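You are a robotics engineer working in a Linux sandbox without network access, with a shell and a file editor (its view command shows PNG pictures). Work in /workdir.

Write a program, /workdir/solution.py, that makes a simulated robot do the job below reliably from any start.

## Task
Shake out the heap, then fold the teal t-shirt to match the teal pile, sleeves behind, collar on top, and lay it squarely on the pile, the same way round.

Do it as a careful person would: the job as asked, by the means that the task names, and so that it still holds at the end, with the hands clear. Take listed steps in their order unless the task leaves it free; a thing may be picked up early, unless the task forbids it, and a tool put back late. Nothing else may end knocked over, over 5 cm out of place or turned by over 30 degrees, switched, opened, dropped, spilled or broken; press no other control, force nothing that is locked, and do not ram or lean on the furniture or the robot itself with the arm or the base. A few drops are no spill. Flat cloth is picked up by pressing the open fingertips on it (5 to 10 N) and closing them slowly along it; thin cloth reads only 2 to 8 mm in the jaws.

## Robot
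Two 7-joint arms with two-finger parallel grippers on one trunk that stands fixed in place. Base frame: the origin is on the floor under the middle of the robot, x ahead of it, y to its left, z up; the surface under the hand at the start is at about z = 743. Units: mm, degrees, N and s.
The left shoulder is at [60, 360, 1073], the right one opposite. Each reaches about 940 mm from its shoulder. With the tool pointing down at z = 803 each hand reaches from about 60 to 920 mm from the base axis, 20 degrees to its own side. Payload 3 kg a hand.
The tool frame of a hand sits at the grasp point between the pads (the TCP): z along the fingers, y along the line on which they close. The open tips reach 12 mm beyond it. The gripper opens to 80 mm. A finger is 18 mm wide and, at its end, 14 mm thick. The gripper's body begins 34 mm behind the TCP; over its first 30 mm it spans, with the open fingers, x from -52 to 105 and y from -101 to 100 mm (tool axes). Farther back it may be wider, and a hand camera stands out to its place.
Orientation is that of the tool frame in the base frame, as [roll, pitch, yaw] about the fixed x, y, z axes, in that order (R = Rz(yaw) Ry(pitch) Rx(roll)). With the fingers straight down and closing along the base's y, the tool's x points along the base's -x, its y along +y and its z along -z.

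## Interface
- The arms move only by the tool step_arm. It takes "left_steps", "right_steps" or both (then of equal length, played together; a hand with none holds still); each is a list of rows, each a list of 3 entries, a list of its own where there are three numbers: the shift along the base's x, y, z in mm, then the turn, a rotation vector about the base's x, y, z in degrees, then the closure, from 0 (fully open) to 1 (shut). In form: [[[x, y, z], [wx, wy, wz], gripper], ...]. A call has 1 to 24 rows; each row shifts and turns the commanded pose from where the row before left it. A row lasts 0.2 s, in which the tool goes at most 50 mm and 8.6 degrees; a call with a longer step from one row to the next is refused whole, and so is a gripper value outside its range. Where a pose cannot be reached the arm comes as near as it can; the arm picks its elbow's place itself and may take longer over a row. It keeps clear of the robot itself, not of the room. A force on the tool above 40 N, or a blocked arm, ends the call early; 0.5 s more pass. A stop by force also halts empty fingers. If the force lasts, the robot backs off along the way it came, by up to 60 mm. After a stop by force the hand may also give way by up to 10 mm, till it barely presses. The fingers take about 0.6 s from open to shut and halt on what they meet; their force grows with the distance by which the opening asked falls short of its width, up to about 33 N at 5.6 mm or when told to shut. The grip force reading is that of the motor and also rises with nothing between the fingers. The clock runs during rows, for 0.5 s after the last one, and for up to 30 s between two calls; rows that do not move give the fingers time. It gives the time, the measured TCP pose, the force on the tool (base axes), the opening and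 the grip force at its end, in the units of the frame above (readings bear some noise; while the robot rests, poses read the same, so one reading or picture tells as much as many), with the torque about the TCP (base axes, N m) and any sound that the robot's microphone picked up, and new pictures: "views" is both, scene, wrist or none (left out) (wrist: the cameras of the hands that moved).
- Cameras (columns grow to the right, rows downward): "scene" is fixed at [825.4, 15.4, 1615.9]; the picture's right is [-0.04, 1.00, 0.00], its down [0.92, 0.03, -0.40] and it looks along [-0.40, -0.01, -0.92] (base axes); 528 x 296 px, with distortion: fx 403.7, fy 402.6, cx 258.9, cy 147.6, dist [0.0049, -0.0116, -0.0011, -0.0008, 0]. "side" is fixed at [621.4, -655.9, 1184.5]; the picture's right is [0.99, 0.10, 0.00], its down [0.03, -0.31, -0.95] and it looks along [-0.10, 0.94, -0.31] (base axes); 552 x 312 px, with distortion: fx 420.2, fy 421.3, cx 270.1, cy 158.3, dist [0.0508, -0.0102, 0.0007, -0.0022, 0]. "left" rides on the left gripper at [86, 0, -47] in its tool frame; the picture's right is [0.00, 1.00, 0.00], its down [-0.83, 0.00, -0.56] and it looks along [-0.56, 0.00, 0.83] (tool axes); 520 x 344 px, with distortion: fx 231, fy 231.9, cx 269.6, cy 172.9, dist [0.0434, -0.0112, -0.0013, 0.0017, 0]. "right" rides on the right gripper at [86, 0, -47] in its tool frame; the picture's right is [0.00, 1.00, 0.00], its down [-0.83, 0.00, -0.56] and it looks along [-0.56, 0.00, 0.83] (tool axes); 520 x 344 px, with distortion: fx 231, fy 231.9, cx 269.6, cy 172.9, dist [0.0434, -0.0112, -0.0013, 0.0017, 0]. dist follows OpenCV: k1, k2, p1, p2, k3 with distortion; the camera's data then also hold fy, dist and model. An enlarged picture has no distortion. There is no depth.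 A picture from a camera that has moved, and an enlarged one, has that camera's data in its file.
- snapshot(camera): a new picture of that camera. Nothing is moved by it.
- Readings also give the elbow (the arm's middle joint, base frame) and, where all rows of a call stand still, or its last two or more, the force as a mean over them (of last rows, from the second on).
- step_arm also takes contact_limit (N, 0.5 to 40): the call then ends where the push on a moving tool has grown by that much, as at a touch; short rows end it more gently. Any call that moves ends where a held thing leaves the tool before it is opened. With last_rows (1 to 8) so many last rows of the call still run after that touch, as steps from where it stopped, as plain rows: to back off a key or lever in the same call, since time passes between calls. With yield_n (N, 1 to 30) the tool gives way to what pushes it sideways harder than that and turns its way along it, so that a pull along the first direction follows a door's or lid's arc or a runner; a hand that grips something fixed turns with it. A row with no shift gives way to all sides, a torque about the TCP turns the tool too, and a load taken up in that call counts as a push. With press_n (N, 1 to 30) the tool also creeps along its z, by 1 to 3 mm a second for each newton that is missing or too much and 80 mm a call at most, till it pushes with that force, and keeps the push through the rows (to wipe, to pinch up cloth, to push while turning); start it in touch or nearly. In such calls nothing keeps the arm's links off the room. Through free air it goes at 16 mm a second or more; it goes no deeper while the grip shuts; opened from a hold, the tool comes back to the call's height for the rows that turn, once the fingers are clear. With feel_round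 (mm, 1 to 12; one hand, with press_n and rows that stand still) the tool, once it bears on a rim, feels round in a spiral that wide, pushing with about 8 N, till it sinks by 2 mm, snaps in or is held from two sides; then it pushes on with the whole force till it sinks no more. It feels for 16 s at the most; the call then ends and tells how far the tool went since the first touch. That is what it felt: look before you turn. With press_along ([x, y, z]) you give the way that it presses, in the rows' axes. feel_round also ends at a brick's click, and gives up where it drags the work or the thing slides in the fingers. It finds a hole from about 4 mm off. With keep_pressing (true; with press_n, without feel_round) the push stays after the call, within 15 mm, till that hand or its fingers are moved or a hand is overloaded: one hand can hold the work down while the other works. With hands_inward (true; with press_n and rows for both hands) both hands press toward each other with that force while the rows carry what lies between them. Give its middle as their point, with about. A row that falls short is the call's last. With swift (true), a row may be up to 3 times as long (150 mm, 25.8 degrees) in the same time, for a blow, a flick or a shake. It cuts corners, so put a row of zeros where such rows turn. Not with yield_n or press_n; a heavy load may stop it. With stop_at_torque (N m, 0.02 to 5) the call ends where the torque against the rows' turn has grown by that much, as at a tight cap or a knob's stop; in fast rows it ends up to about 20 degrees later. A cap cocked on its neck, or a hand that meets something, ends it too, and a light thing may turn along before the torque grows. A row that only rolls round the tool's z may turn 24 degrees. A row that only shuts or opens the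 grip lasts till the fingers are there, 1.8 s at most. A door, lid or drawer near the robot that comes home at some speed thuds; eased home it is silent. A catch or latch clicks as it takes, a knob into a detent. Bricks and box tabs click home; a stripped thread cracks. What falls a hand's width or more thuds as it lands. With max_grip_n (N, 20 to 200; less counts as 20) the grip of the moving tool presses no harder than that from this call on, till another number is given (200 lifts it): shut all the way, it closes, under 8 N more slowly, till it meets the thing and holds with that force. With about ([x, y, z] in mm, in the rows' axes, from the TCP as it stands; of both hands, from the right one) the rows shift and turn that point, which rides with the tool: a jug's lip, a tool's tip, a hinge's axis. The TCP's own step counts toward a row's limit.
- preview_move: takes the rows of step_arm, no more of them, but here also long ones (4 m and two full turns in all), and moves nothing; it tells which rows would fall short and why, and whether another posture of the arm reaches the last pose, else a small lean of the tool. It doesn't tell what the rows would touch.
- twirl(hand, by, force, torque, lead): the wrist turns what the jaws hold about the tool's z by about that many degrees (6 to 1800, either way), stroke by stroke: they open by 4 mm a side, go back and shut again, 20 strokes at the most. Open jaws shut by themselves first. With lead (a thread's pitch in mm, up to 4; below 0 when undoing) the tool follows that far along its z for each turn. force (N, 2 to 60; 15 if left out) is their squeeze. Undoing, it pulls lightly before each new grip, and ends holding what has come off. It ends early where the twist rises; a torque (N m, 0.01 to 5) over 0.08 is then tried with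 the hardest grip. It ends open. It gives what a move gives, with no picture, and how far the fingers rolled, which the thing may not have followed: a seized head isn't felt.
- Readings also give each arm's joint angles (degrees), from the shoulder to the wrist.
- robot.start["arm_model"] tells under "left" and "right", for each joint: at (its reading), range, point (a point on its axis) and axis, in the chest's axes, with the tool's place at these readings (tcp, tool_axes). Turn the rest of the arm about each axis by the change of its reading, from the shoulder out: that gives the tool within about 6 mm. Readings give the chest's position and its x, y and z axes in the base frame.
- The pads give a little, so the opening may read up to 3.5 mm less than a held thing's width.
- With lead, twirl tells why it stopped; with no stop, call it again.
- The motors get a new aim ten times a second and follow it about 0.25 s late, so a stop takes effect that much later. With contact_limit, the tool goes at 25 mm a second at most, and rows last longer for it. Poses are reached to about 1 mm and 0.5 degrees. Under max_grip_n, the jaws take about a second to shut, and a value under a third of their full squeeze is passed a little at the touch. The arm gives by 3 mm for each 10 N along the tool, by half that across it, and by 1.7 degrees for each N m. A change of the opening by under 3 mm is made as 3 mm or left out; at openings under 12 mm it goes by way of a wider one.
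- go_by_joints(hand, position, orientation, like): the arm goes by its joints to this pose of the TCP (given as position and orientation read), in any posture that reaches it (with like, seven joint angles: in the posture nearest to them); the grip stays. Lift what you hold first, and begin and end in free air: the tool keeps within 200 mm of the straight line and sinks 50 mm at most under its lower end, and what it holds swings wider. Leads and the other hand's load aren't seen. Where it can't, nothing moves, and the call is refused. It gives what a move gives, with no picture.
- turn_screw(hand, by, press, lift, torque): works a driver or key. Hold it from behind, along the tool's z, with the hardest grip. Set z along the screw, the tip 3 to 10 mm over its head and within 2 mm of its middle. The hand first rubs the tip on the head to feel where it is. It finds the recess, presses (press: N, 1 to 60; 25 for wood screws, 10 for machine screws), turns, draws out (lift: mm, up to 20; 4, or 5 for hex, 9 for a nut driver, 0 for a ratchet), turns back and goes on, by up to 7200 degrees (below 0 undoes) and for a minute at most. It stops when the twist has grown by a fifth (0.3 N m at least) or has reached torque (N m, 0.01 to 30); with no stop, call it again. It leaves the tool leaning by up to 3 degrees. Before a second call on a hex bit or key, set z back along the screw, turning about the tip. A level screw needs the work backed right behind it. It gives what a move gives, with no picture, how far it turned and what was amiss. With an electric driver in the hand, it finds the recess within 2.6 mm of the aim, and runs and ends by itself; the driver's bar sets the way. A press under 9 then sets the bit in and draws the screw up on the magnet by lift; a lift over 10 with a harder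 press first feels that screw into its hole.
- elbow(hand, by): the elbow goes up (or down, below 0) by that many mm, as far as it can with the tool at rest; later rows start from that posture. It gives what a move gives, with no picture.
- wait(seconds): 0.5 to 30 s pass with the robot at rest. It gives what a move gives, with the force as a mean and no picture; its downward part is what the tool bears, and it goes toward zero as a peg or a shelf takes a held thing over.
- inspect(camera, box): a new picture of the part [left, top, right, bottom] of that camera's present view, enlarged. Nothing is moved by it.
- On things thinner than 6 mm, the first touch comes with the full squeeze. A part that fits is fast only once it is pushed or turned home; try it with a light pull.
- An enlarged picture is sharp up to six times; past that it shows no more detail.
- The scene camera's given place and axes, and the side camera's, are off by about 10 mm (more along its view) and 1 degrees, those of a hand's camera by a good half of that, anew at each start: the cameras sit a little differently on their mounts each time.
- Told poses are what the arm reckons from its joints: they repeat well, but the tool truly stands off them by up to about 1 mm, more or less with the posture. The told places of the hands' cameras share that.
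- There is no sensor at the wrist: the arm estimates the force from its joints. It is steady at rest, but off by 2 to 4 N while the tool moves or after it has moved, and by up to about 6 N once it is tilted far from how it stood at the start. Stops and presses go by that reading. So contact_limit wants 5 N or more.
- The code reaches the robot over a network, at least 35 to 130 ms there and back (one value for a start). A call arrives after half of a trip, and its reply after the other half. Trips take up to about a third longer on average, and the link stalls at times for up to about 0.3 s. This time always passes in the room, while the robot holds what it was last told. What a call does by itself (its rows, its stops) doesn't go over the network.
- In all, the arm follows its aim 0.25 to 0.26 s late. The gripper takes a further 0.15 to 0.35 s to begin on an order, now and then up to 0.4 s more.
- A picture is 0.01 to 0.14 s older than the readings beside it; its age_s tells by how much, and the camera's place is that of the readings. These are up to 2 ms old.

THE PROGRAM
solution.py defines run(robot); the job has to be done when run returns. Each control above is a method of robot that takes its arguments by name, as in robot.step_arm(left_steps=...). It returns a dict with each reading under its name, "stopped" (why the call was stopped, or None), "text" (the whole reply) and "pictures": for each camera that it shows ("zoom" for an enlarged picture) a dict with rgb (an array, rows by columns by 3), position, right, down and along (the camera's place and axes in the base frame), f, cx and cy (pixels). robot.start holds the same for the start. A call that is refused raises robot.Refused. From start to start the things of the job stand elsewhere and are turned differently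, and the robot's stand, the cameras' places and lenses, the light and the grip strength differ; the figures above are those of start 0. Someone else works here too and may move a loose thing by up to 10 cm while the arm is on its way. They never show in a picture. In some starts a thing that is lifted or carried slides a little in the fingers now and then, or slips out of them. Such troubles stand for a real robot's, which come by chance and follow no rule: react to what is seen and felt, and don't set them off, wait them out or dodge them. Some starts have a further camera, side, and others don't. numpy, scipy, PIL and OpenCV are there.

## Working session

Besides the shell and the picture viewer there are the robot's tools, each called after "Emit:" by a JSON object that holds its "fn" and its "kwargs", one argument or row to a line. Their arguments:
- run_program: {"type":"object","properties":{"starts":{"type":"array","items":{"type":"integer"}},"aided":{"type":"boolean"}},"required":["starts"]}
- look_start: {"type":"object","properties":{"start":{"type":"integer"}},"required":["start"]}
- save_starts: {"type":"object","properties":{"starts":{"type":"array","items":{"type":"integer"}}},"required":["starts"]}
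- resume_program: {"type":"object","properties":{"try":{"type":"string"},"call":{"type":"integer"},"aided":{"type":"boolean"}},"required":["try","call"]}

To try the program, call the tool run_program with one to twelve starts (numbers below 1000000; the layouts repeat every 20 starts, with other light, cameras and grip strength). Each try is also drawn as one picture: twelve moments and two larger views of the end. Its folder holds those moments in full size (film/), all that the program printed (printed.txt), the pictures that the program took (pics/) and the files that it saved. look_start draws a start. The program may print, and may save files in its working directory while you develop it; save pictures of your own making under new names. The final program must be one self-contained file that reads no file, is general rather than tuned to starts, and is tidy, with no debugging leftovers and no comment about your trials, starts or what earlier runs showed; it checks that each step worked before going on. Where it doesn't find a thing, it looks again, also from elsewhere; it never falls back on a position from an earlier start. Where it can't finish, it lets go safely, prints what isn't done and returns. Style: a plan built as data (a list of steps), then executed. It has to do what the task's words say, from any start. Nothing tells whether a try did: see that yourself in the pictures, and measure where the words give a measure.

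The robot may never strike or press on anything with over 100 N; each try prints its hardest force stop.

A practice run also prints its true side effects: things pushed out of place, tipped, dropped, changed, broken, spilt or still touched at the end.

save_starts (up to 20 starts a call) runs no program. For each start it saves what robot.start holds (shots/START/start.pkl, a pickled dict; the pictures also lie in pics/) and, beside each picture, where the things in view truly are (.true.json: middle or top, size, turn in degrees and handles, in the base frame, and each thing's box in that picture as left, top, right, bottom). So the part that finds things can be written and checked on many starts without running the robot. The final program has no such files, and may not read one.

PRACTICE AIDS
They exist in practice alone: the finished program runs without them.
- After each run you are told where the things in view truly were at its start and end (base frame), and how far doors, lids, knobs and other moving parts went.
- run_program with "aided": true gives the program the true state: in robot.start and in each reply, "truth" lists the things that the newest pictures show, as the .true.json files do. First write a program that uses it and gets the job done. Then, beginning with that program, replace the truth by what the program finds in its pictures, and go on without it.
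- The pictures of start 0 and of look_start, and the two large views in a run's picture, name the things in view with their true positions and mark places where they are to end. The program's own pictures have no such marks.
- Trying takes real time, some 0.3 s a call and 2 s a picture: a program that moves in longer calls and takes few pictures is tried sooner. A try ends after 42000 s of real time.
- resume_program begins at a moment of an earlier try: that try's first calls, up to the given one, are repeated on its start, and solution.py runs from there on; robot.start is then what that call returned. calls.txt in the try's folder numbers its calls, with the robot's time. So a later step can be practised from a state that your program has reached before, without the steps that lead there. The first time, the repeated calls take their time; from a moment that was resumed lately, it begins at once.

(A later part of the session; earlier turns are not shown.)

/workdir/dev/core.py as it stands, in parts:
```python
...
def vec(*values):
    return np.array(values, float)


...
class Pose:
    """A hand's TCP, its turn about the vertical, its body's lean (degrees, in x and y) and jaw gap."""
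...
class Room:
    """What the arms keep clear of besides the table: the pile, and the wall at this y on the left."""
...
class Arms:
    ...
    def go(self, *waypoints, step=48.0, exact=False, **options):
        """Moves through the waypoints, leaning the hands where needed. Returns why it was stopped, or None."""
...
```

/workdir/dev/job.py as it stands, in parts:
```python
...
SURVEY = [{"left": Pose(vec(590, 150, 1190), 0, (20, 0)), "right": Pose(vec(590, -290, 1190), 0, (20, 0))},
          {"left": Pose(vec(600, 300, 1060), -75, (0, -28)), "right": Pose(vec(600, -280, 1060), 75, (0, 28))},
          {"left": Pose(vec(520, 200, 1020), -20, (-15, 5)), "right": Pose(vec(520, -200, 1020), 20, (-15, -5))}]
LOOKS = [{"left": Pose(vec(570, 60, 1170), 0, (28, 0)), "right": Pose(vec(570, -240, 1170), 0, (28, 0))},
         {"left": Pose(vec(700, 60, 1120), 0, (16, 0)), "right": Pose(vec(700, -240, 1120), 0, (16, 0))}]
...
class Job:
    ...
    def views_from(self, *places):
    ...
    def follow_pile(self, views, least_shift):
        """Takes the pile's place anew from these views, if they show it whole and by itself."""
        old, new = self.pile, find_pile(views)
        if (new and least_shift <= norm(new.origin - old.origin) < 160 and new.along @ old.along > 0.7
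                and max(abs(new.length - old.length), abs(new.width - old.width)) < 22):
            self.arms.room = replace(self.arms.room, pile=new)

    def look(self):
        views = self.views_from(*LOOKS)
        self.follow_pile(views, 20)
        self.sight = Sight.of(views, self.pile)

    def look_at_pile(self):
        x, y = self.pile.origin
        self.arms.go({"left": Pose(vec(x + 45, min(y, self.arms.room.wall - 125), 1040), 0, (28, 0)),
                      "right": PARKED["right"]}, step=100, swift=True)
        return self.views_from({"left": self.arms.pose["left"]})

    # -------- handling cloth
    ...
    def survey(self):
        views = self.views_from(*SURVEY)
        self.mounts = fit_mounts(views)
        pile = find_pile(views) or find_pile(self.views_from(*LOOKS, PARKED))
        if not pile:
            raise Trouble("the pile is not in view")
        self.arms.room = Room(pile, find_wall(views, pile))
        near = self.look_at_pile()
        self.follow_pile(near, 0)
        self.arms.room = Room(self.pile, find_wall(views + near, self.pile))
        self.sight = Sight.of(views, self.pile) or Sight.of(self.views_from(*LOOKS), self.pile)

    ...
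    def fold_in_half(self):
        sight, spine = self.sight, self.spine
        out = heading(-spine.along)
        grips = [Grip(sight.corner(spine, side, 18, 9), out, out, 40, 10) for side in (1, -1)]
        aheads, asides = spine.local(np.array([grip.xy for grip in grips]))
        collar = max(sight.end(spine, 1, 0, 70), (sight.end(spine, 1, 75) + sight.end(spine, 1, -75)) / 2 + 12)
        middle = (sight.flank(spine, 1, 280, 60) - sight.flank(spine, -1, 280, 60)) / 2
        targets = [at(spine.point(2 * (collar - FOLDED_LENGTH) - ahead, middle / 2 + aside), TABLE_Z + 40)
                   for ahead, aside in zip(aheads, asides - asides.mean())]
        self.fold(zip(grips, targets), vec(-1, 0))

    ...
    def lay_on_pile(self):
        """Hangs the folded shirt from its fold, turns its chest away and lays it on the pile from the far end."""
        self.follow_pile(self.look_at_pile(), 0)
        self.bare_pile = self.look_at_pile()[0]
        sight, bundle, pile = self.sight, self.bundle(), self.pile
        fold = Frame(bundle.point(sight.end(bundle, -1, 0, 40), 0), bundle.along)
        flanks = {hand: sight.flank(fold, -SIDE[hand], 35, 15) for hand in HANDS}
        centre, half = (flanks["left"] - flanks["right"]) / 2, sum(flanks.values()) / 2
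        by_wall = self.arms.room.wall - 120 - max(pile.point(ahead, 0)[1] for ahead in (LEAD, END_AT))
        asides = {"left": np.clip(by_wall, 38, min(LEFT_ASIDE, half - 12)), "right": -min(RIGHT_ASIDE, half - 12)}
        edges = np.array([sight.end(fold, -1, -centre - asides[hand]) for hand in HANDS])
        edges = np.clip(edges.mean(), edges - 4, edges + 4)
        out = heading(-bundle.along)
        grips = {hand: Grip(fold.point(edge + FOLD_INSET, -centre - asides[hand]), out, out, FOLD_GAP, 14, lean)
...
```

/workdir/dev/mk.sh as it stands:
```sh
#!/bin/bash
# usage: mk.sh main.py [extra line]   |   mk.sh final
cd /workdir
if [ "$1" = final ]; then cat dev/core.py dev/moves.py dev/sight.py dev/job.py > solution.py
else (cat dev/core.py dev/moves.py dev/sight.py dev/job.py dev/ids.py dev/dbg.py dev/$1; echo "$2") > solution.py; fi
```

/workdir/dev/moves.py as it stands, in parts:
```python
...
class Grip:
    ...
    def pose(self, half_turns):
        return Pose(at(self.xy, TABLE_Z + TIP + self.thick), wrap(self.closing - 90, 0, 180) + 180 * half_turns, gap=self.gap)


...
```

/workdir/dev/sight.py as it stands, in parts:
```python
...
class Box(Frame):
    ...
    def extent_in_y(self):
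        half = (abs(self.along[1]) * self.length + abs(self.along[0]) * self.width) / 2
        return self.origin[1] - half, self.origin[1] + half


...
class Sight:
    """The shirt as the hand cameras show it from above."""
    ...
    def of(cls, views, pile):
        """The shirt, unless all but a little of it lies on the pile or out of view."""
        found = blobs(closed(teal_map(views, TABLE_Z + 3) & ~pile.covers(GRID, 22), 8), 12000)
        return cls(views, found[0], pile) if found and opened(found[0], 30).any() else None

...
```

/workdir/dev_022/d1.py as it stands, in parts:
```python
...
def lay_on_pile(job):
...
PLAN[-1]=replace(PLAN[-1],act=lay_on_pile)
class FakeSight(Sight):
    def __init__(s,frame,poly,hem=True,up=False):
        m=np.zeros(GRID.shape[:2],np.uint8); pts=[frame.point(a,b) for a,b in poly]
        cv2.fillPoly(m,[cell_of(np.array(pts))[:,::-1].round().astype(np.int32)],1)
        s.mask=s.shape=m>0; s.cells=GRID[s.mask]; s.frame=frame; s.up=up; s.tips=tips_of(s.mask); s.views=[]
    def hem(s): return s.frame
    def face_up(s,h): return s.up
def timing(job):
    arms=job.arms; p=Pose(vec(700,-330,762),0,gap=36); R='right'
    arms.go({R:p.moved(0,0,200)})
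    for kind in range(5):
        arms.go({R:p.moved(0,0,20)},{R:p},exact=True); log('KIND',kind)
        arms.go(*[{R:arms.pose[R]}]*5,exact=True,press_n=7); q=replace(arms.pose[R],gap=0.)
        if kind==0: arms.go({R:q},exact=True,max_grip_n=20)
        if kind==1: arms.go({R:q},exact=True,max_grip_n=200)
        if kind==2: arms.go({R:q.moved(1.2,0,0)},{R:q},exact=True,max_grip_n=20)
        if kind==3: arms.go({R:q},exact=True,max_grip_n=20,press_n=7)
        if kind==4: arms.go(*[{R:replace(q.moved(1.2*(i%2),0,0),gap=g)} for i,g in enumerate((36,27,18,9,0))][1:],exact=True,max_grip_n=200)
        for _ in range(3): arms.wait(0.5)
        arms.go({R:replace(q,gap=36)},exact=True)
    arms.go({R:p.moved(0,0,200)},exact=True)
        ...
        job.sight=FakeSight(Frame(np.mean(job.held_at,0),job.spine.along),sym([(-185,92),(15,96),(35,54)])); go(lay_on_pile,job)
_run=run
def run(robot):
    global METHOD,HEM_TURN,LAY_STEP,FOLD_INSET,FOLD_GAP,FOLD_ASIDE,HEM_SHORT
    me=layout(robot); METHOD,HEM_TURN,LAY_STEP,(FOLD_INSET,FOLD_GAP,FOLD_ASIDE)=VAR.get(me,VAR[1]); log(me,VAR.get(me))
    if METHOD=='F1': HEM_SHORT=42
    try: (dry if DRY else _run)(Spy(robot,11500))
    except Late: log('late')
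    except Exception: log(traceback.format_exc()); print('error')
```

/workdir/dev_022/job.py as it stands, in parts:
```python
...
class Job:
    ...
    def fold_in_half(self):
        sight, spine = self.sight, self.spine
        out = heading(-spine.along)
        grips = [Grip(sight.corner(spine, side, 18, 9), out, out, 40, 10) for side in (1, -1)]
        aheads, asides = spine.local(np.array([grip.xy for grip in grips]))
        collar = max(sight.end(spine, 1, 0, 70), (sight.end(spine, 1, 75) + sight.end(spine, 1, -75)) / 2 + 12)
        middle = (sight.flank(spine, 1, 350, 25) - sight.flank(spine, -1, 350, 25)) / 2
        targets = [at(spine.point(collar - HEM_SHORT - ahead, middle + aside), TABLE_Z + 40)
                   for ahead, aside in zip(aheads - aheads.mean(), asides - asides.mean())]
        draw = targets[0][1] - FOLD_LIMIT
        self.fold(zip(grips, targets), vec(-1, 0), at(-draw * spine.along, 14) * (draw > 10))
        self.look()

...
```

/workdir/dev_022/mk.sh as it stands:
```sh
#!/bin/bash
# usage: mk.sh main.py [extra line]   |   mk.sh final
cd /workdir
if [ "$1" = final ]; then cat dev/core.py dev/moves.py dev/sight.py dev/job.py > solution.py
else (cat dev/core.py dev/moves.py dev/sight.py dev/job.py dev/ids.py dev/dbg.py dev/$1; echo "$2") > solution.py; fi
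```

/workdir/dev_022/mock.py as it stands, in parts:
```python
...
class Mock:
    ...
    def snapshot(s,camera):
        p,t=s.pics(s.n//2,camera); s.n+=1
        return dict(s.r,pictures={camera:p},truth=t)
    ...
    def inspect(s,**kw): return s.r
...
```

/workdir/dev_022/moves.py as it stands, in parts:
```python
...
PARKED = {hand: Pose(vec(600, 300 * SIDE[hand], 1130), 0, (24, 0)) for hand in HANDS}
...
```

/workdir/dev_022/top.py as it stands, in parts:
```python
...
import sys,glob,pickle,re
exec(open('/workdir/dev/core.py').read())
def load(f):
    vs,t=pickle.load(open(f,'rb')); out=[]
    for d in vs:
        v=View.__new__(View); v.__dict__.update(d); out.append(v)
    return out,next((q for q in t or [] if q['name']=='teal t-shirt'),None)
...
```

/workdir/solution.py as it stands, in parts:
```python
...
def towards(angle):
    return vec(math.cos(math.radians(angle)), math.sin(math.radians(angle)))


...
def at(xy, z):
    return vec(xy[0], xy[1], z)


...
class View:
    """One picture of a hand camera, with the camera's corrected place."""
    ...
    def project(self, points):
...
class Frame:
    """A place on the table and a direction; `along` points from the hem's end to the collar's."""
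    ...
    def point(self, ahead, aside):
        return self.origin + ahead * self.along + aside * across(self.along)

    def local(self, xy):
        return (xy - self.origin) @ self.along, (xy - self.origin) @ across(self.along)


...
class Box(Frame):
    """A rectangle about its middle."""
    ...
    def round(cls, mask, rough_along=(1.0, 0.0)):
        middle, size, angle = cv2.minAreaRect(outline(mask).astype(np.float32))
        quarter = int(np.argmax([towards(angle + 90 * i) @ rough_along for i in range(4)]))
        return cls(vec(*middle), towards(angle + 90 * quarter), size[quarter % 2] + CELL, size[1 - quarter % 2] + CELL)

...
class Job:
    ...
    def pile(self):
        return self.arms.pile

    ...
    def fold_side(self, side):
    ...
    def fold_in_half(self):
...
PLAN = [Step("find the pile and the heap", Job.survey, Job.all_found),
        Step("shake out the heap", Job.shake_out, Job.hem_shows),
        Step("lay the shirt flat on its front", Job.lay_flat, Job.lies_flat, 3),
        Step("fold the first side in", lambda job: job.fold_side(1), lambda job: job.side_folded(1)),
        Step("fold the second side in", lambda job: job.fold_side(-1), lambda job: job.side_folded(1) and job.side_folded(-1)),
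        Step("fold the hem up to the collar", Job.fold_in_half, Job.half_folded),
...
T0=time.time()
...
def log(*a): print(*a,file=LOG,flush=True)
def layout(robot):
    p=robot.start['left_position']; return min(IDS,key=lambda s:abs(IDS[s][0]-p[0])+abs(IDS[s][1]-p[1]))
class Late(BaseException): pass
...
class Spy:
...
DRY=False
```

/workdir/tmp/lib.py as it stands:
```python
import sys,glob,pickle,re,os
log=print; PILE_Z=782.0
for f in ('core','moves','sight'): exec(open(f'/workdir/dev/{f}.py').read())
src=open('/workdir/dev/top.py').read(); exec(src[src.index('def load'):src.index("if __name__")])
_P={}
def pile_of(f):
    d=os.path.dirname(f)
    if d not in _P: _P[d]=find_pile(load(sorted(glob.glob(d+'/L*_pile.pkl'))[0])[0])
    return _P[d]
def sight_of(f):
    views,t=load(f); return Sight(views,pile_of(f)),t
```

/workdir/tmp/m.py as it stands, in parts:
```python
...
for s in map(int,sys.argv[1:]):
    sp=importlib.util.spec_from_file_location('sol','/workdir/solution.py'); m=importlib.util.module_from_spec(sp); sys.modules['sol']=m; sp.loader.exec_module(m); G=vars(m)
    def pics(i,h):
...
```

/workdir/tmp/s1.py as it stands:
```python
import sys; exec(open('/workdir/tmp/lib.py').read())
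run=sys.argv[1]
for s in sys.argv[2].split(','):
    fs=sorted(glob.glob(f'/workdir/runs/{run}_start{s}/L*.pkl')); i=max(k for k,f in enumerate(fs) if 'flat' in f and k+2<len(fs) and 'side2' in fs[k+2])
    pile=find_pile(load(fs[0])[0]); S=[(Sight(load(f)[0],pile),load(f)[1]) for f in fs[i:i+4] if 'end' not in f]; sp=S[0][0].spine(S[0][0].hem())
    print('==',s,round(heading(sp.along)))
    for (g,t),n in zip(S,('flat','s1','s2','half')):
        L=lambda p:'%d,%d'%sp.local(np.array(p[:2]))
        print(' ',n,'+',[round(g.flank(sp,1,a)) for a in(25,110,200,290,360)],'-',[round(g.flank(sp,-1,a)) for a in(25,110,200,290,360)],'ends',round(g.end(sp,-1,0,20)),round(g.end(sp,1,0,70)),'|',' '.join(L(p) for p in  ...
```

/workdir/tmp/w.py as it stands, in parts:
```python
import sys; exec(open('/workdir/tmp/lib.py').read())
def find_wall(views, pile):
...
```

```bash
cd /workdir; python3 - <<'E'
def sub(f,pairs):
    s=open(f).read()
    for a,b in pairs:
        assert s.count(a)==1,(f,a,s.count(a)); s=s.replace(a,b)
    open(f,'w').write(s)
sub('dev/job.py',[
('''        self.arms.go({"left": Pose(vec(x + 45, min(y, self.arms.room.wall - 125), 1040), 0, (28, 0)),
                      "right": PARKED["right"]}, step=100, swift=True)
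        return self.views_from({"left": self.arms.pose["left"]})
''','''        above = Pose(vec(x + 45, min(y, self.arms.room.wall - 125), 1040), 0, (28, 0))
        return self.views_from({"left": above, "right": PARKED["right"]})[:1]
'''),
('''        self.sight = Sight.of(views, self.pile)

    def look_at''','''        self.sight = Sight.of(views, self.pile) or Sight.of(self.views_from(*SURVEY[1:]), self.pile)

    def look_at'''),
('''        self.follow_pile(self.look_at_pile(), 0)
        self.bare_pile = self.look_at_pile()[0]
''','''        self.bare_pile = self.look_at_pile()
        self.follow_pile(self.bare_pile, 0)
'''),
('middle / 2 + aside','middle + aside'),
('self.sight = Sight.of(views, self.pile) or Sight.of(self.views_from(*LOOKS), self.pile)','self.sight = Sight.of(views, self.pile)\n        if not self.sight:\n            self.look()'),
])
sub('tmp/lib.py',[('return Sight(views,pile_of(f)),t','return Sight.of(views,pile_of(f)),t')])
sub('tmp/s1.py',[('Sight(load(f)[0],pile)','Sight.of(load(f)[0],pile)')])
E
ls -d runs/011* | tr '\n' ' '; cat dev/ids.py | cut -c1-400; head -1 runs/011_start*/log.txt | tr '\n' ' ' | cut -c1-900; grep -n "inspect" dev/*.py | head
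```

```text
runs/011_start0 runs/011_start1 runs/011_start12 runs/011_start13 runs/011_start18 runs/011_start2 runs/011_start3 runs/011_start4 runs/011_start5 runs/011_start6 runs/011_start8 runs/011_start9 IDS={0: [451.0, 258.6], 1: [641.4, 240.7], 2: [484.7, 213.3], 3: [521.0, 139.7], 4: [529.3, 174.9], 5: [572.3, 273.9], 6: [549.4, 181.4], 7: [466.6, 219.1], 8: [581.9, 191.4], 9: [609.5, 333.9], 10: [628.6, 228.0], 11: [613.4, 276.7], 12: [531.3, 174.1], 13: [629.0, 203.6], 14: [561.5, 152.4], 15: [504.7, 233.3], 16: [583.5, 281.8], 17: [508.5, 297.4], 18: [525.9, 129.9], 19: [549.4, 193.0]}
==> runs/011_start0/log.txt <== [1     4s    1.6] survey/views_from n3 c0.6 swift | l [590, 150, 1189.0] F[-0.8, 1.3, 0.0] o80.0 E[219, 315, 1355] | r [590, -290, 1188.7] F[1.2, -1.6, -1.6] o80.0 E[190, -346, 1372]   ==> runs/011_start1/log.txt <== [1     4s    1.1] survey/views_from n2 c0.7 swift | l [589, 150, 1189.8] F[1.1, 1.8, 1.3] o80.0 E[217, 315, 1356] | r [590, -290, 1189.6] F[1.0, 0.2, 0.0] o80.0 E[190, -347, 1372]   ==> runs/011_start12/log.txt <== [1     3s    1.4] survey/views_from n3 c0.6 swift | l [591, 150, 1190.6] F[-0.4, 2.2, 0.4] o80.1 E[218, 311, 1354] | r [589, -290, 1189.3] F[-1.9, -1.3, 0.7] o80.1 E[189, -346, 1373]   ==> runs/011_start13/log.txt <== [1     3s    1.2] survey/views_from n2 c0.5 swift | l [589, 149, 1190.0] F[-0.7, 1.8, 0.3] o79.9 E[217, 313, 1356] | r [590, -290, 1189.7] F[-0.8, -0.6, -0.5] o79.9 E[190, -346, 1372]   ==> runs/011_start18/log.txt <==
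dev/b1.py:89:    for h in HANDS: robot.inspect(camera=h,box=[110,0,430,260])
dev/b1.py:106:    for h in HANDS: robot.inspect(camera=h,box=[110,0,430,260])
dev/b2.py:67:        pinch(arms,{h:ps[h]},mode); arms.go({h:arms.pose[h].moved(0,0,90)}); robot.inspect(camera=h,box=[170,150,370,340]); return
dev/b2.py:74:    pinch(arms,ps,mode); arms.go({h:arms.pose[h].moved(0,0,90) for h in HANDS}); [robot.inspect(camera=h,box=[170,150,370,340]) for h in HANDS]; return
dev/b2.py:95:    for h in HANDS: robot.inspect(camera=h,box=[110,0,430,260])
dev/b2.py:112:    for h in HANDS: robot.inspect(camera=h,box=[110,0,430,260])
dev/b3.py:78:        pinch(arms,{h:ps[h]},mode); arms.go({h:arms.pose[h].moved(0,0,90)}); robot.inspect(camera=h,box=[170,150,370,340]); return
dev/b3.py:85:    pinch(arms,ps,mode); arms.go({h:arms.pose[h].moved(0,0,90) for h in HANDS}); [robot.inspect(camera=h,box=[170,150,370,340]) for h in HANDS]; return
dev/b3.py:106:    for h in HANDS: robot.inspect(camera=h,box=[110,0,430,260])
dev/b3.py:123:    for h in HANDS: robot.inspect(camera=h,box=[110,0,430,260])
```

```bash
cd /workdir; python3 - <<'E'
s=open('dev/d1.py').read()
fake=s[s.index('class FakeSight'):s.index('def timing')]
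open('dev/d2.py','w').write('''# (left aside, splay, left pinch lean)
VARS=[(58,12,16),(72,12,16),(45,12,16),(58,24,16),(72,0,16),(72,24,24),(58,0,12)]
NLOOK=[0]; STEP=['']; CYCLE=[0]; LIMIT=6000; DRY=False
import sys
def keep(name,views,extra=None):
    NLOOK[0]+=1
    t=LAST[0].get('truth')
    pickle.dump(([vars(v) for v in views],t),open('L%02d_%s.pkl'%(NLOOK[0],name),'wb'))
    log('LOOK',NLOOK[0],name,next((q for q in t or [] if q['name']=='teal t-shirt'),None))
    return views
_look=Job.look
def look(job):
    _look(job)
    if job.sight: keep(STEP[0].replace('end','back'),job.sight.views)
    else: log('NO SIGHT')
Job.look=look
def more(job,views):
    if DRY: return views
    v=views[0]; px=v.project(np.array([at(job.pile.point(a,b),790) for a in(150,-150) for b in(135,-135)]))
    box=np.clip(np.r_[px.min(0),px.max(0)],0,[519,343,519,343]).round().astype(int).tolist()
    z=job.robot.inspect(camera='left',box=box)['pictures']['zoom']; z=View(z,'left',job.mounts['left'])
    x,y=job.pile.origin
    return views+[z]+job.views_from(*[{'left':Pose(vec(x+45+dx,min(y+dy,job.arms.room.wall-125),1040),0,(28,0))} for dx,dy in((30,-90),(-70,90))])
_lap=Job.look_at_pile
Job.look_at_pile=lambda job:keep('pile',more(job,_lap(job)) if STEP[0]=='end' else _lap(job))[:1]
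_choose=choose_pinch
def choose_pinch(options,route,room):
    r=_choose(options,route,room); log('trouble',round(r[0],1),[(g.xy.round().tolist(),round(g.closing)) for g in (r[2] or options[0]).values()],[(round(p.yaw),np.round(p.lean).tolist()) for p in (r[1] or {}).values()]); return r
_attempt=attempt
def attempt(job,step):
    global LEFT_ASIDE,SPLAY,LEFT_LEAN
    i=PLAN.index(step); STEP[0]=['survey','op','flat','side1','side2','half','end'][i]
    if time.time()-T0>LIMIT+(900 if i>2 else 0): raise Late()
    if i==6:
        LEFT_ASIDE,SPLAY,LEFT_LEAN=VARS[(ME[0]+3*CYCLE[0])%len(VARS)]; CYCLE[0]+=1; log('VAR',LEFT_ASIDE,SPLAY,LEFT_LEAN)
    ok=_attempt(job,step); log('STEP',STEP[0],ok,'%.0f'%(time.time()-T0))
    if i==0 and job.sight: keep('survey',job.sight.views); log('ROOM',job.arms.room)
    return ok
_set=Job.set_down
def set_down(job):
    log('TROUBLE',sys.exc_info()[1]); _set(job)
Job.set_down=set_down
_fetch=Job.fetch
def fetch(job):
    log('FETCH'); _fetch(job)
Job.fetch=fetch
_carry=Job.carry
def carry(job,way,step):
    _carry(job,way,step)
    if STEP[0]=='end':
        log('      POSE',[(round(p.yaw),np.round(p.lean).tolist(),np.round(job.pile.local(p.p[:2])).tolist()) for p in job.arms.pose.values()])
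        if not DRY and 'side' in job.robot.start['pictures']: job.robot.snapshot(camera='side')
Job.carry=carry
def end_check(job):
    keep('end',more(job,_lap(job)))
    return time.time()-T0>LIMIT-2200
PLAN[-1]=replace(PLAN[-1],check=end_check)
ME=[0]
'''+fake+'''_run=run
def run(robot):
    me=layout(robot); ME[0]=([0,1,3,6,14,16,4,8,9,19,15,18]+[me]).index(me); log(me)
    try: _run(Spy(robot,LIMIT+1500))
    except Late: log('late')
    except Exception: log(traceback.format_exc()); print('error')
''')
E
cat > tmp/m2.py <<'E'
"""kinematic dry run of all stages for all piles"""
import sys,os,time; sys.path.insert(0,'/workdir/dev'); os.chdir('/workdir/tmp')
from mock import *
import importlib.util
sp=importlib.util.spec_from_file_location('sol','/workdir/solution.py'); m=importlib.util.module_from_spec(sp); sys.modules['sol']=m; sp.loader.exec_module(m); G=vars(m); globals().update(G)
P={0:(617,334,25),1:(609,280,-5),2:(647,292,24),3:(591,284,-9),4:(643,288,0),5:(659,283,-3),6:(620,288,-13),7:(635,302,14),8:(618,276,21),9:(655,375,-6),10:(633,301,4),11:(634,294,-5),12:(597,290,-26),13:(613,334,-20),14:(637,336,-22),15:(645,332,15),16:(597,308,-13),17:(620,356,-11),18:(590,361,4),19:(605,318,23)}
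G['DRY']=True; out=[]
G['log']=lambda *a:out.append(' '.join(map(str,a)))
if len(sys.argv)>3: exec(sys.argv[3],G)
sym=lambda half:half+[(a,-b) for a,b in half[::-1]]
flat=sym([(0,157),(250,155),(240,190),(330,225),(400,97),(420,54)])
for s in map(int,sys.argv[1].split(',')):
  for sg in (1,-1):
    r=Mock(1,G,lambda i,h:(None,None)); job=Job(r); x,y,h=P[s]; job.arms.room=Room(Box(vec(x,y)-6*towards(h),towards(h),219,184),570 if s in(0,9,13,17) else 520)
    job.arms.untwist=lambda *a:None; job.arms.force=lambda h:vec(0,0,7); job.look=lambda:job.arms.go(LOOKS[0],step=100,swift=True); job.look_at_pile=lambda:[]; job.follow_pile=lambda *a:None
    e=job.pile.extent_in_y()[0]-4; Hy=np.clip(e-425,-280,-262) if sg>0 else min(e-65,105)
    job.spine=Frame(vec(500,Hy-15*sg),towards(90*sg)); out.clear(); job.look()
    try:
        if 'f' in sys.argv[2]:
            job.sight=FakeSight(job.spine,flat); job.fold_side(1); job.fold_side(-1)
        if 'h' in sys.argv[2]:
            job.sight=FakeSight(job.spine,sym([(-10,82),(400,92),(420,54)])); job.fold_in_half()
        if 'e' in sys.argv[2]:
            G['STEP'][0]='end'; job.sight=FakeSight(job.spine,sym([(180,90),(400,92),(420,54)])); job.lay_on_pile(); G['STEP'][0]=''
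        if 'g' in sys.argv[2]:
            job.sight=None; job.fetch()
    except Trouble as t: out.append('TROUBLE %s'%t)
    import re
    print(s,sg,' | '.join(re.sub(r'\.0\b|trouble |POSE| ','',o.strip()) if 'v' in sys.argv[2] else o.split()[1] for o in out if o.startswith(('trouble','TROUBLE')) or 'v' in sys.argv[2] and 'POSE' in o))
E
bash dev/mk.sh d2.py; time python3 tmp/m2.py 0,1,2,3,4,5,6,7,8,9,10,11,12,13,14,15,16,17,18,19 fheg
```

```text
0 1 0.0 | 0.0 | 0.0 | 6.6 | 0.0
0 -1 0.0 | 0.0 | 0.4 | 2.8 | 0.0
1 1 0.0 | 0.0 | 0.0 | 0.0 | 0.0
1 -1 0.0 | 0.0 | 0.4 | 0.0 | 0.0
2 1 0.0 | 0.0 | 0.0 | 10.7 | 0.0
2 -1 0.0 | 0.0 | 0.4 | 10.7 | 0.0
3 1 0.0 | 0.0 | 0.0 | 0.1 | 0.0
3 -1 0.0 | 0.0 | 0.4 | 0.1 | 0.0
4 1 0.0 | 0.0 | 0.0 | 0.0 | 0.0
4 -1 0.0 | 0.0 | 0.4 | 0.0 | 0.0
5 1 0.0 | 0.0 | 0.0 | 0.0 | 0.0
5 -1 0.0 | 0.0 | 0.4 | 0.0 | 0.0
6 1 0.0 | 0.0 | 0.0 | 0.0 | 0.0
6 -1 0.0 | 0.0 | 0.4 | 0.0 | 0.0
7 1 0.0 | 0.0 | 0.0 | 3.7 | 0.0
7 -1 0.0 | 0.0 | 0.4 | 3.7 | 0.0
8 1 0.0 | 0.0 | 0.0 | 1.0 | 0.0
8 -1 0.0 | 0.0 | 0.4 | 1.7 | 0.0
9 1 0.0 | 0.0 | 0.0 | 9.9 | 0.0
9 -1 0.0 | 0.0 | 0.0 | 9.9 | 0.0
10 1 0.0 | 0.0 | 0.0 | 0.0 | 0.0
10 -1 0.0 | 0.0 | 0.4 | 0.0 | 0.0
11 1 0.0 | 0.0 | 0.0 | 0.0 | 0.0
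11 -1 0.0 | 0.0 | 0.4 | 0.0 | 0.0
12 1 0.0 | 0.0 | 0.0 | 0.9 | 0.0
12 -1 0.0 | 0.0 | 0.4 | 0.9 | 0.0
13 1 0.0 | 0.0 | 0.0 | 0.0 | 0.0
13 -1 0.0 | 0.0 | 0.4 | 0.0 | 0.0
14 1 0.0 | 0.0 | 0.0 | 0.0 | 0.0
14 -1 0.0 | 0.0 | 0.0 | 11.3 | 0.0
15 1 0.0 | 0.0 | 0.0 | 7.7 | 0.0
15 -1 0.0 | 0.0 | 0.4 | 7.7 | 0.0
16 1 0.0 | 0.0 | 0.0 | 0.4 | 0.0
16 -1 0.0 | 0.0 | 0.4 | 0.4 | 0.0
17 1 0.0 | 0.0 | 0.0 | 0.5 | 0.0
17 -1 0.0 | 0.0 | 0.0 | 0.5 | 0.0
18 1 0.0 | 0.0 | 0.0 | 1.2 | 0.0
18 -1 0.0 | 0.0 | 0.0 | 11.3 | 0.0
19 1 0.0 | 0.0 | 0.0 | 3.3 | 0.0
19 -1 0.0 | 0.0 | 0.4 | 4.9 | 0.0
real	1m53.467s
user	1m33.962s
sys	0m19.666s
```

```bash
cd /workdir; python3 tmp/m2.py 0,1,2,9,14,15,18,19 ev | sed 's/\[(\[[^]]*\],-\?[0-9]*),(\[[^]]*\],-\?[0-9]*)\]//'
```

```text
0 1 6.6[(-180,[16,-0]),(0,[-15,0])] | [(-65,[-5,11],[-195,-300]),(115,[5,-11],[-195,-433])] | [(-65,[3,11],[72,58]),(115,[-35,-43],[72,-75])] | [(-65,[3,19],[-93,58]),(115,[5,-11],[-93,-75])]
0 -1 2.8[(0,[-16,0]),(0,[30,-0])] | [(-65,[-5,11],[-190,-291]),(-65,[21,-27],[-190,-424])] | [(-65,[3,19],[72,58]),(-65,[-27,-51],[72,-75])] | [(-65,[3,27],[-93,58]),(-65,[5,-27],[-93,-75])]
1 1 0[(-180,[16,-0]),(0,[-15,0])] | [(-95,[1,12],[19,-297]),(85,[-1,-12],[19,-430])] | [(-95,[1,12],[92,58]),(85,[-9,-28],[92,-75])] | [(-95,[9,12],[-85,58]),(85,[-1,-12],[-85,-75])]
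1 -1 0[(0,[-16,0]),(180,[25,-0])] | [(-95,[1,12],[18,-287]),(85,[-1,-12],[18,-420])] | [(-95,[1,12],[92,58]),(85,[-9,-28],[92,-75])] | [(-95,[9,12],[-85,58]),(85,[-1,-12],[-85,-75])]
2 1 10.7[(-180,[16,-0]),(0,[-15,0])] | [(-66,[-5,11],[-202,-260]),(114,[5,-11],[-202,-393])] | [(-66,[-5,11],[84,58]),(114,[-35,-43],[84,-75])] | [(-66,[3,11],[-85,58]),(114,[5,-11],[-85,-75])]
2 -1 10.7[(0,[-16,0]),(180,[25,-0])] | [(-66,[-5,11],[-200,-257]),(114,[5,-11],[-200,-390])] | [(-66,[-5,11],[84,58]),(114,[-35,-35],[84,-75])] | [(-66,[3,11],[-85,58]),(114,[5,-11],[-85,-75])]
9 1 9.9[(-180,[16,-0]),(0,[-15,0])] | [(-96,[1,12],[-11,-396]),(84,[-1,-12],[-11,-529])] | [(-96,[1,12],[72,58]),(84,[-33,-44],[72,-75])] | [(-96,[1,4],[-93,58]),(84,[-1,-20],[-93,-75])]
9 -1 9.9[(0,[-16,0]),(180,[25,-0])] | [(-96,[1,12],[-12,-386]),(84,[-1,-12],[-12,-519])] | [(-96,[1,12],[72,58]),(84,[-33,-44],[72,-75])] | [(-96,[1,4],[-93,58]),(84,[-1,-20],[-93,-75])]
14 1 0[(-180,[16,-0]),(0,[-20,0])] | [(-112,[4,11],[119,-350]),(68,[-4,-11],[119,-463])] | [(-112,[4,11],[92,38]),(68,[-20,-27],[92,-75])] | [(-112,[4,-5],[-85,38]),(68,[12,-27],[-85,-75])]
14 -1 11.3[(0,[-16,0]),(180,[25,-0])] | [(-112,[4,11],[116,-340]),(68,[-4,-11],[116,-453])] | [(-112,[4,11],[92,38]),(68,[-20,-27],[92,-75])] | [(-112,[4,-5],[-85,38]),(68,[12,-27],[-85,-75])]
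15 1 7.7[(-180,[16,-0]),(0,[-20,0])] | [(-75,[-3,12],[-155,-326]),(105,[3,-12],[-155,-447])] | [(-75,[-3,4],[72,46]),(105,[-37,-36],[72,-75])] | [(-75,[5,12],[-93,46]),(105,[3,-12],[-93,-75])]
15 -1 7.7[(0,[-16,0]),(180,[25,-0])] | [(-75,[-3,12],[-152,-317]),(105,[3,-12],[-152,-437])] | [(-75,[-3,4],[72,46]),(105,[-37,-36],[72,-75])] | [(-75,[5,12],[-93,46]),(105,[3,-12],[-93,-75])]
18 1 1.2[(-180,[16,-0]),(0,[-20,0])] | [(-86,[-1,12],[-25,-386]),(94,[1,-12],[-25,-499])] | [(-86,[-1,-4],[92,38]),(94,[-23,-36],[92,-75])] | [(-86,[7,4],[-85,38]),(94,[9,-20],[-85,-75])]
18 -1 11.3[(0,[-16,0]),(180,[25,-0])] | [(-86,[-1,12],[-24,-376]),(94,[1,-12],[-24,-489])] | [(-86,[-1,-4],[92,38]),(94,[-23,-36],[92,-75])] | [(-86,[7,4],[-85,38]),(94,[9,-20],[-85,-75])]
19 1 3.3[(-180,[16,-0]),(0,[-20,0])] | [(-67,[-5,11],[-164,-302]),(113,[5,-11],[-164,-425])] | [(-67,[3,3],[92,48]),(113,[-35,-35],[92,-75])] | [(-67,[3,19],[-85,48]),(113,[5,-11],[-85,-75])]
19 -1 4.9[(0,[-16,0]),(180,[25,-0])] | [(-67,[-5,11],[-161,-292]),(113,[5,-11],[-161,-416])] | [(-67,[3,3],[92,48]),(113,[-35,-35],[92,-75])] | [(-67,[3,19],[-85,48]),(113,[5,-11],[-85,-75])]
```

```bash
cd /workdir; bash dev/mk.sh d2.py "DRY=True"; timeout 500 python3 tmp/m.py 2 2>&1 | tail -20 | cut -c1-400; grep -h "^STEP\|^ROOM\|^FETCH" tmp/log.txt | cut -c1-200 | head -20; rm -f tmp/L*.pkl
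```

```text
Not done: shake out the heap; lay the shirt flat on its front; fold the first side in; fold the second side in; fold the hem up to the collar; turn the shirt over onto the pile
2 319.7500000000003 17.733351469039917
[]
STEP survey True 3
ROOM Room(pile=Box(origin=array([637.77075195, 287.66342163]), along=array([0.90795937, 0.41905821]), length=219.77059936523438, width=179.26162719726562), wall=522.0)
STEP op False 5
STEP op False 6
STEP op False 7
STEP op False 9
STEP op False 10
STEP op False 12
STEP op False 13
STEP op False 15
STEP op False 16
STEP op False 18
```

```bash
cd /workdir; bash dev/mk.sh d2.py
```

```text
(no output)
```

Emit:
{"fn": "run_program", "kwargs": {
  "starts": [20,21,23,26,34,36,24,28,29,39,35,38],
  "aided": true
}}

```text
start 20: the program ran to its end; ended at 183 s after 127 calls; force stops 0; side effects: none; picture: runs/023_start20/film.png
truly, at the start (base frame, mm): teal t-shirt middle [673.0, 23.0, 775.0], its own corners (two of the hem, then the upper outer ends) [[594.0, 18.0, 744.0], [666.0, 27.0, 744.0], [722.0, -76.0, 744.0], [618.0, 99.0, 744.0]], the middle of its top edge [757.0, 1.0, 748.0], 20% lying open; folded teal t-shirt middle [617.0, 334.0, 771.0], turned -65.0 degrees; folded teal t-shirt middle [624.0, 340.0, 750.0], turned -68.0 degrees; gift tray middle [592.0, -527.0, 755.0], turned -90.0 degrees
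truly, at the end (base frame, mm): teal t-shirt middle [588.0, 328.0, 798.0], its own corners (two of the hem, then the upper outer ends) [[588.0, 379.0, 786.0], [635.0, 298.0, 786.0], [643.0, 353.0, 784.0], [616.0, 405.0, 793.0]], the middle of its top edge [700.0, 362.0, 783.0], 27% lying open; folded teal t-shirt middle [617.0, 334.0, 771.0], turned -65.0 degrees; folded teal t-shirt middle [624.0, 340.0, 750.0], turned -68.0 degrees

start 21: the program ran to its end; ended at 280 s after 204 calls; force stops 7, the hardest at 53 N; side effects: none; picture: runs/023_start21/film.png
truly, at the start (base frame, mm): teal t-shirt middle [673.0, -27.0, 775.0], its own corners (two of the hem, then the upper outer ends) [[594.0, -32.0, 744.0], [666.0, -23.0, 744.0], [722.0, -126.0, 744.0], [618.0, 49.0, 744.0]], the middle of its top edge [757.0, -49.0, 748.0], 20% lying open; folded teal t-shirt middle [609.0, 280.0, 771.0], turned -95.0 degrees; folded teal t-shirt middle [619.0, 278.0, 750.0], turned -98.0 degrees
truly, at the end (base frame, mm): teal t-shirt middle [731.0, 212.0, 781.0], its own corners (two of the hem, then the upper outer ends) [[666.0, 284.0, 783.0], [613.0, 200.0, 784.0], [715.0, 174.0, 741.0], [757.0, 286.0, 775.0]], the middle of its top edge [750.0, 263.0, 742.0], 19% lying open; folded teal t-shirt middle [609.0, 282.0, 771.0], turned -94.0 degrees; folded teal t-shirt middle [619.0, 281.0, 750.0], turned -97.0 degrees
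turn the shirt over onto the pile: stopped in row 2 (right hand): the held thing left the tool; the commanded pose is now the measured one
shake out the heap: the fingers catch no cloth
shake out the heap: the fingers catch no cloth

start 23: the program ran to its end; ended at 205 s after 134 calls; force stops 0; side effects: none; picture: runs/023_start23/film.png
truly, at the start (base frame, mm): teal t-shirt middle [673.0, -28.0, 775.0], its own corners (two of the hem, then the upper outer ends) [[594.0, -33.0, 744.0], [666.0, -23.0, 744.0], [722.0, -126.0, 744.0], [618.0, 49.0, 744.0]], the middle of its top edge [757.0, -49.0, 748.0], 20% lying open; folded teal t-shirt middle [591.0, 284.0, 771.0], turned -99.0 degrees; folded teal t-shirt middle [601.0, 281.0, 750.0], turned -101.0 degrees; gift tray middle [592.0, -578.0, 755.0], turned -90.0 degrees
truly, at the end (base frame, mm): teal t-shirt middle [561.0, 285.0, 799.0], its own corners (two of the hem, then the upper outer ends) [[628.0, 328.0, 785.0], [605.0, 224.0, 786.0], [606.0, 302.0, 798.0], [588.0, 256.0, 789.0]], the middle of its top edge [669.0, 246.0, 783.0], 26% lying open; folded teal t-shirt middle [591.0, 284.0, 771.0], turned -99.0 degrees; folded teal t-shirt middle [601.0, 281.0, 750.0], turned -101.0 degrees

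start 26: the program ran to its end; ended at 195 s after 132 calls; force stops 0; side effects: none; picture: runs/023_start26/film.png
truly, at the start (base frame, mm): teal t-shirt middle [673.0, -27.0, 775.0], its own corners (two of the hem, then the upper outer ends) [[594.0, -32.0, 744.0], [666.0, -23.0, 744.0], [722.0, -126.0, 744.0], [618.0, 49.0, 744.0]], the middle of its top edge [757.0, -49.0, 748.0], 20% lying open; folded teal t-shirt middle [620.0, 288.0, 771.0], turned -103.0 degrees; folded teal t-shirt middle [629.0, 287.0, 750.0], turned -105.0 degrees; gift tray middle [592.0, -577.0, 755.0], turned -90.0 degrees
truly, at the end (base frame, mm): teal t-shirt middle [595.0, 290.0, 797.0], its own corners (two of the hem, then the upper outer ends) [[679.0, 316.0, 786.0], [658.0, 231.0, 787.0], [623.0, 220.0, 796.0], [651.0, 301.0, 787.0]], the middle of its top edge [705.0, 251.0, 783.0], 25% lying open; folded teal t-shirt middle [620.0, 288.0, 771.0], turned -103.0 degrees; folded teal t-shirt middle [629.0, 287.0, 750.0], turned -105.0 degrees; wicker basket middle [945.0, 343.0, 785.0], turned -90.0 degrees

start 34: the program ran to its end; ended at 323 s after 213 calls; force stops 0; side effects: none; picture: runs/023_start34/film.png
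truly, at the start (base frame, mm): teal t-shirt middle [673.0, -27.0, 775.0], its own corners (two of the hem, then the upper outer ends) [[594.0, -32.0, 744.0], [666.0, -23.0, 744.0], [722.0, -126.0, 744.0], [618.0, 49.0, 744.0]], the middle of its top edge [757.0, -49.0, 748.0], 20% lying open; folded teal t-shirt middle [636.0, 336.0, 771.0], turned -112.0 degrees; folded teal t-shirt middle [646.0, 340.0, 750.0], turned -114.0 degrees
truly, at the end (base frame, mm): teal t-shirt middle [500.0, -69.0, 747.0], its own corners (two of the hem, then the upper outer ends) [[352.0, -293.0, 742.0], [667.0, -282.0, 750.0], [660.0, 23.0, 751.0], [325.0, 26.0, 751.0]], the middle of its top edge [493.0, 129.0, 745.0], 90% lying open; folded teal t-shirt middle [636.0, 336.0, 771.0], turned -112.0 degrees
turn the shirt over onto the pile: stopped in row 1 (left hand): the arm was blocked (forearm on something outside); the commanded pose is now the measured one

start 36: the program ran to its end; ended at 197 s after 131 calls; force stops 0; side effects: none; picture: runs/023_start36/film.png
truly, at the start (base frame, mm): teal t-shirt middle [673.0, -28.0, 775.0], its own corners (two of the hem, then the upper outer ends) [[594.0, -33.0, 744.0], [666.0, -23.0, 744.0], [722.0, -126.0, 744.0], [618.0, 49.0, 744.0]], the middle of its top edge [757.0, -49.0, 748.0], 20% lying open; folded teal t-shirt middle [597.0, 307.0, 771.0], turned -103.0 degrees; folded teal t-shirt middle [607.0, 306.0, 750.0], turned -105.0 degrees
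truly, at the end (base frame, mm): teal t-shirt middle [577.0, 314.0, 797.0], its own corners (two of the hem, then the upper outer ends) [[675.0, 359.0, 789.0], [652.0, 262.0, 787.0], [606.0, 269.0, 797.0], [644.0, 353.0, 797.0]], the middle of its top edge [678.0, 270.0, 788.0], 25% lying open; folded teal t-shirt middle [597.0, 307.0, 771.0], turned -103.0 degrees; folded teal t-shirt middle [607.0, 306.0, 750.0], turned -105.0 degrees

start 24: the program ran to its end; ended at 185 s after 131 calls; force stops 0; side effects: none; picture: runs/023_start24/film.png
truly, at the start (base frame, mm): teal t-shirt middle [667.0, -46.0, 775.0], its own corners (two of the hem, then the upper outer ends) [[746.0, -41.0, 744.0], [674.0, -51.0, 744.0], [618.0, 52.0, 744.0], [722.0, -123.0, 744.0]], the middle of its top edge [583.0, -24.0, 748.0], 20% lying open; folded teal t-shirt middle [643.0, 288.0, 771.0], turned -90.0 degrees; folded teal t-shirt middle [653.0, 291.0, 750.0], turned -93.0 degrees
truly, at the end (base frame, mm): teal t-shirt middle [615.0, 283.0, 801.0], its own corners (two of the hem, then the upper outer ends) [[645.0, 312.0, 783.0], [643.0, 228.0, 785.0], [656.0, 313.0, 803.0], [657.0, 269.0, 791.0]], the middle of its top edge [749.0, 241.0, 786.0], 27% lying open; folded teal t-shirt middle [643.0, 288.0, 771.0], turned -90.0 degrees; folded teal t-shirt middle [653.0, 291.0, 750.0], turned -93.0 degrees; wicker basket middle [945.0, 343.0, 785.0], turned -90.0 degrees

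start 28: the program ran to its end; ended at 303 s after 189 calls; force stops 0; side effects: none; picture: runs/023_start28/film.png
truly, at the start (base frame, mm): teal t-shirt middle [667.0, -46.0, 775.0], its own corners (two of the hem, then the upper outer ends) [[746.0, -41.0, 744.0], [674.0, -51.0, 744.0], [618.0, 52.0, 744.0], [722.0, -123.0, 744.0]], the middle of its top edge [583.0, -24.0, 748.0], 20% lying open; folded teal t-shirt middle [618.0, 276.0, 771.0], turned -69.0 degrees; folded teal t-shirt middle [626.0, 285.0, 750.0], turned -71.0 degrees; gift tray middle [592.0, -577.0, 755.0], turned -90.0 degrees
truly, at the end (base frame, mm): teal t-shirt middle [438.0, -120.0, 747.0], its own corners (two of the hem, then the upper outer ends) [[636.0, 42.0, 755.0], [622.0, -269.0, 745.0], [360.0, -353.0, 746.0], [350.0, 115.0, 751.0]], the middle of its top edge [435.0, -118.0, 746.0], 68% lying open; folded teal t-shirt middle [618.0, 276.0, 771.0], turned -69.0 degrees; folded teal t-shirt middle [626.0, 285.0, 750.0], turned -71.0 degrees

start 29: the program ran to its end; ended at 202 s after 131 calls; force stops 0; side effects: none; picture: runs/023_start29/film.png
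truly, at the start (base frame, mm): teal t-shirt middle [667.0, 4.0, 775.0], its own corners (two of the hem, then the upper outer ends) [[746.0, 9.0, 744.0], [674.0, -1.0, 744.0], [618.0, 102.0, 744.0], [722.0, -73.0, 744.0]], the middle of its top edge [583.0, 26.0, 748.0], 20% lying open; folded teal t-shirt middle [655.0, 375.0, 771.0], turned -96.0 degrees; folded teal t-shirt middle [665.0, 372.0, 750.0], turned -99.0 degrees; red scarf middle [794.0, -539.0, 769.0], its own corners [[861.0, -426.0, 748.0], [742.0, -391.0, 769.0], [729.0, -606.0, 763.0], [862.0, -639.0, 751.0]], 27% lying open; small wicker basket middle [796.0, -537.0, 760.0], turned -90.0 degrees
truly, at the end (base frame, mm): teal t-shirt middle [610.0, 386.0, 795.0], its own corners (two of the hem, then the upper outer ends) [[666.0, 452.0, 783.0], [622.0, 331.0, 786.0], [671.0, 397.0, 801.0], [692.0, 383.0, 783.0]], the middle of its top edge [745.0, 349.0, 783.0], 30% lying open; folded teal t-shirt middle [655.0, 375.0, 771.0], turned -96.0 degrees; folded teal t-shirt middle [665.0, 372.0, 750.0], turned -99.0 degrees; wicker basket middle [945.0, 393.0, 785.0], turned -90.0 degrees

start 39: the program ran to its end; ended at 178 s after 127 calls; force stops 0; side effects: none; picture: runs/023_start39/film.png
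truly, at the start (base frame, mm): teal t-shirt middle [667.0, -46.0, 775.0], its own corners (two of the hem, then the upper outer ends) [[746.0, -41.0, 744.0], [674.0, -51.0, 744.0], [618.0, 52.0, 744.0], [722.0, -123.0, 744.0]], the middle of its top edge [583.0, -24.0, 748.0], 20% lying open; folded teal t-shirt middle [605.0, 318.0, 771.0], turned -67.0 degrees; folded teal t-shirt middle [612.0, 325.0, 750.0], turned -69.0 degrees
truly, at the end (base frame, mm): teal t-shirt middle [582.0, 309.0, 798.0], its own corners (two of the hem, then the upper outer ends) [[598.0, 380.0, 794.0], [649.0, 262.0, 783.0], [623.0, 313.0, 790.0], [644.0, 308.0, 783.0]], the middle of its top edge [713.0, 354.0, 789.0], 28% lying open; folded teal t-shirt middle [605.0, 318.0, 771.0], turned -67.0 degrees; folded teal t-shirt middle [612.0, 325.0, 750.0], turned -69.0 degrees

start 35: the program ran to its end; ended at 232 s after 150 calls; force stops 0; side effects: none; picture: runs/023_start35/film.png
truly, at the start (base frame, mm): teal t-shirt middle [669.0, -23.0, 778.0], its own corners (two of the hem, then the upper outer ends) [[677.0, 20.0, 744.0], [697.0, -30.0, 745.0], [680.0, -139.0, 744.0], [612.0, 16.0, 744.0]], the middle of its top edge [669.0, -53.0, 800.0], 18% lying open; folded teal t-shirt middle [645.0, 332.0, 771.0], turned -75.0 degrees; folded teal t-shirt middle [655.0, 345.0, 750.0], turned -78.0 degrees
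truly, at the end (base frame, mm): teal t-shirt middle [588.0, 324.0, 797.0], its own corners (two of the hem, then the upper outer ends) [[660.0, 400.0, 788.0], [692.0, 318.0, 791.0], [624.0, 295.0, 805.0], [591.0, 356.0, 799.0]], the middle of its top edge [696.0, 343.0, 784.0], 23% lying open; folded teal t-shirt middle [645.0, 332.0, 771.0], turned -75.0 degrees; folded teal t-shirt middle [655.0, 345.0, 750.0], turned -78.0 degrees; wicker basket middle [945.0, 343.0, 785.0], turned -90.0 degrees

start 38: the program ran to its end; ended at 301 s after 185 calls; force stops 0; side effects: none; picture: runs/023_start38/film.png
truly, at the start (base frame, mm): teal t-shirt middle [671.0, -50.0, 778.0], its own corners (two of the hem, then the upper outer ends) [[663.0, -93.0, 744.0], [643.0, -43.0, 745.0], [660.0, 66.0, 744.0], [728.0, -89.0, 744.0]], the middle of its top edge [671.0, -20.0, 800.0], 18% lying open; folded teal t-shirt middle [590.0, 361.0, 771.0], turned -86.0 degrees; folded teal t-shirt middle [602.0, 368.0, 750.0], turned -88.0 degrees; gift tray middle [592.0, -577.0, 755.0], turned -90.0 degrees; red scarf middle [794.0, -589.0, 769.0], its own corners [[861.0, -476.0, 748.0], [742.0, -441.0, 769.0], [729.0, -656.0, 763.0], [862.0, -689.0, 751.0]], 27% lying open; small wicker basket middle [796.0, -587.0, 760.0], turned -90.0 degrees
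truly, at the end (base frame, mm): teal t-shirt middle [502.0, -67.0, 746.0], its own corners (two of the hem, then the upper outer ends) [[350.0, -291.0, 750.0], [655.0, -282.0, 746.0], [674.0, 67.0, 750.0], [334.0, 64.0, 741.0]], the middle of its top edge [500.0, 133.0, 745.0], 91% lying open
```

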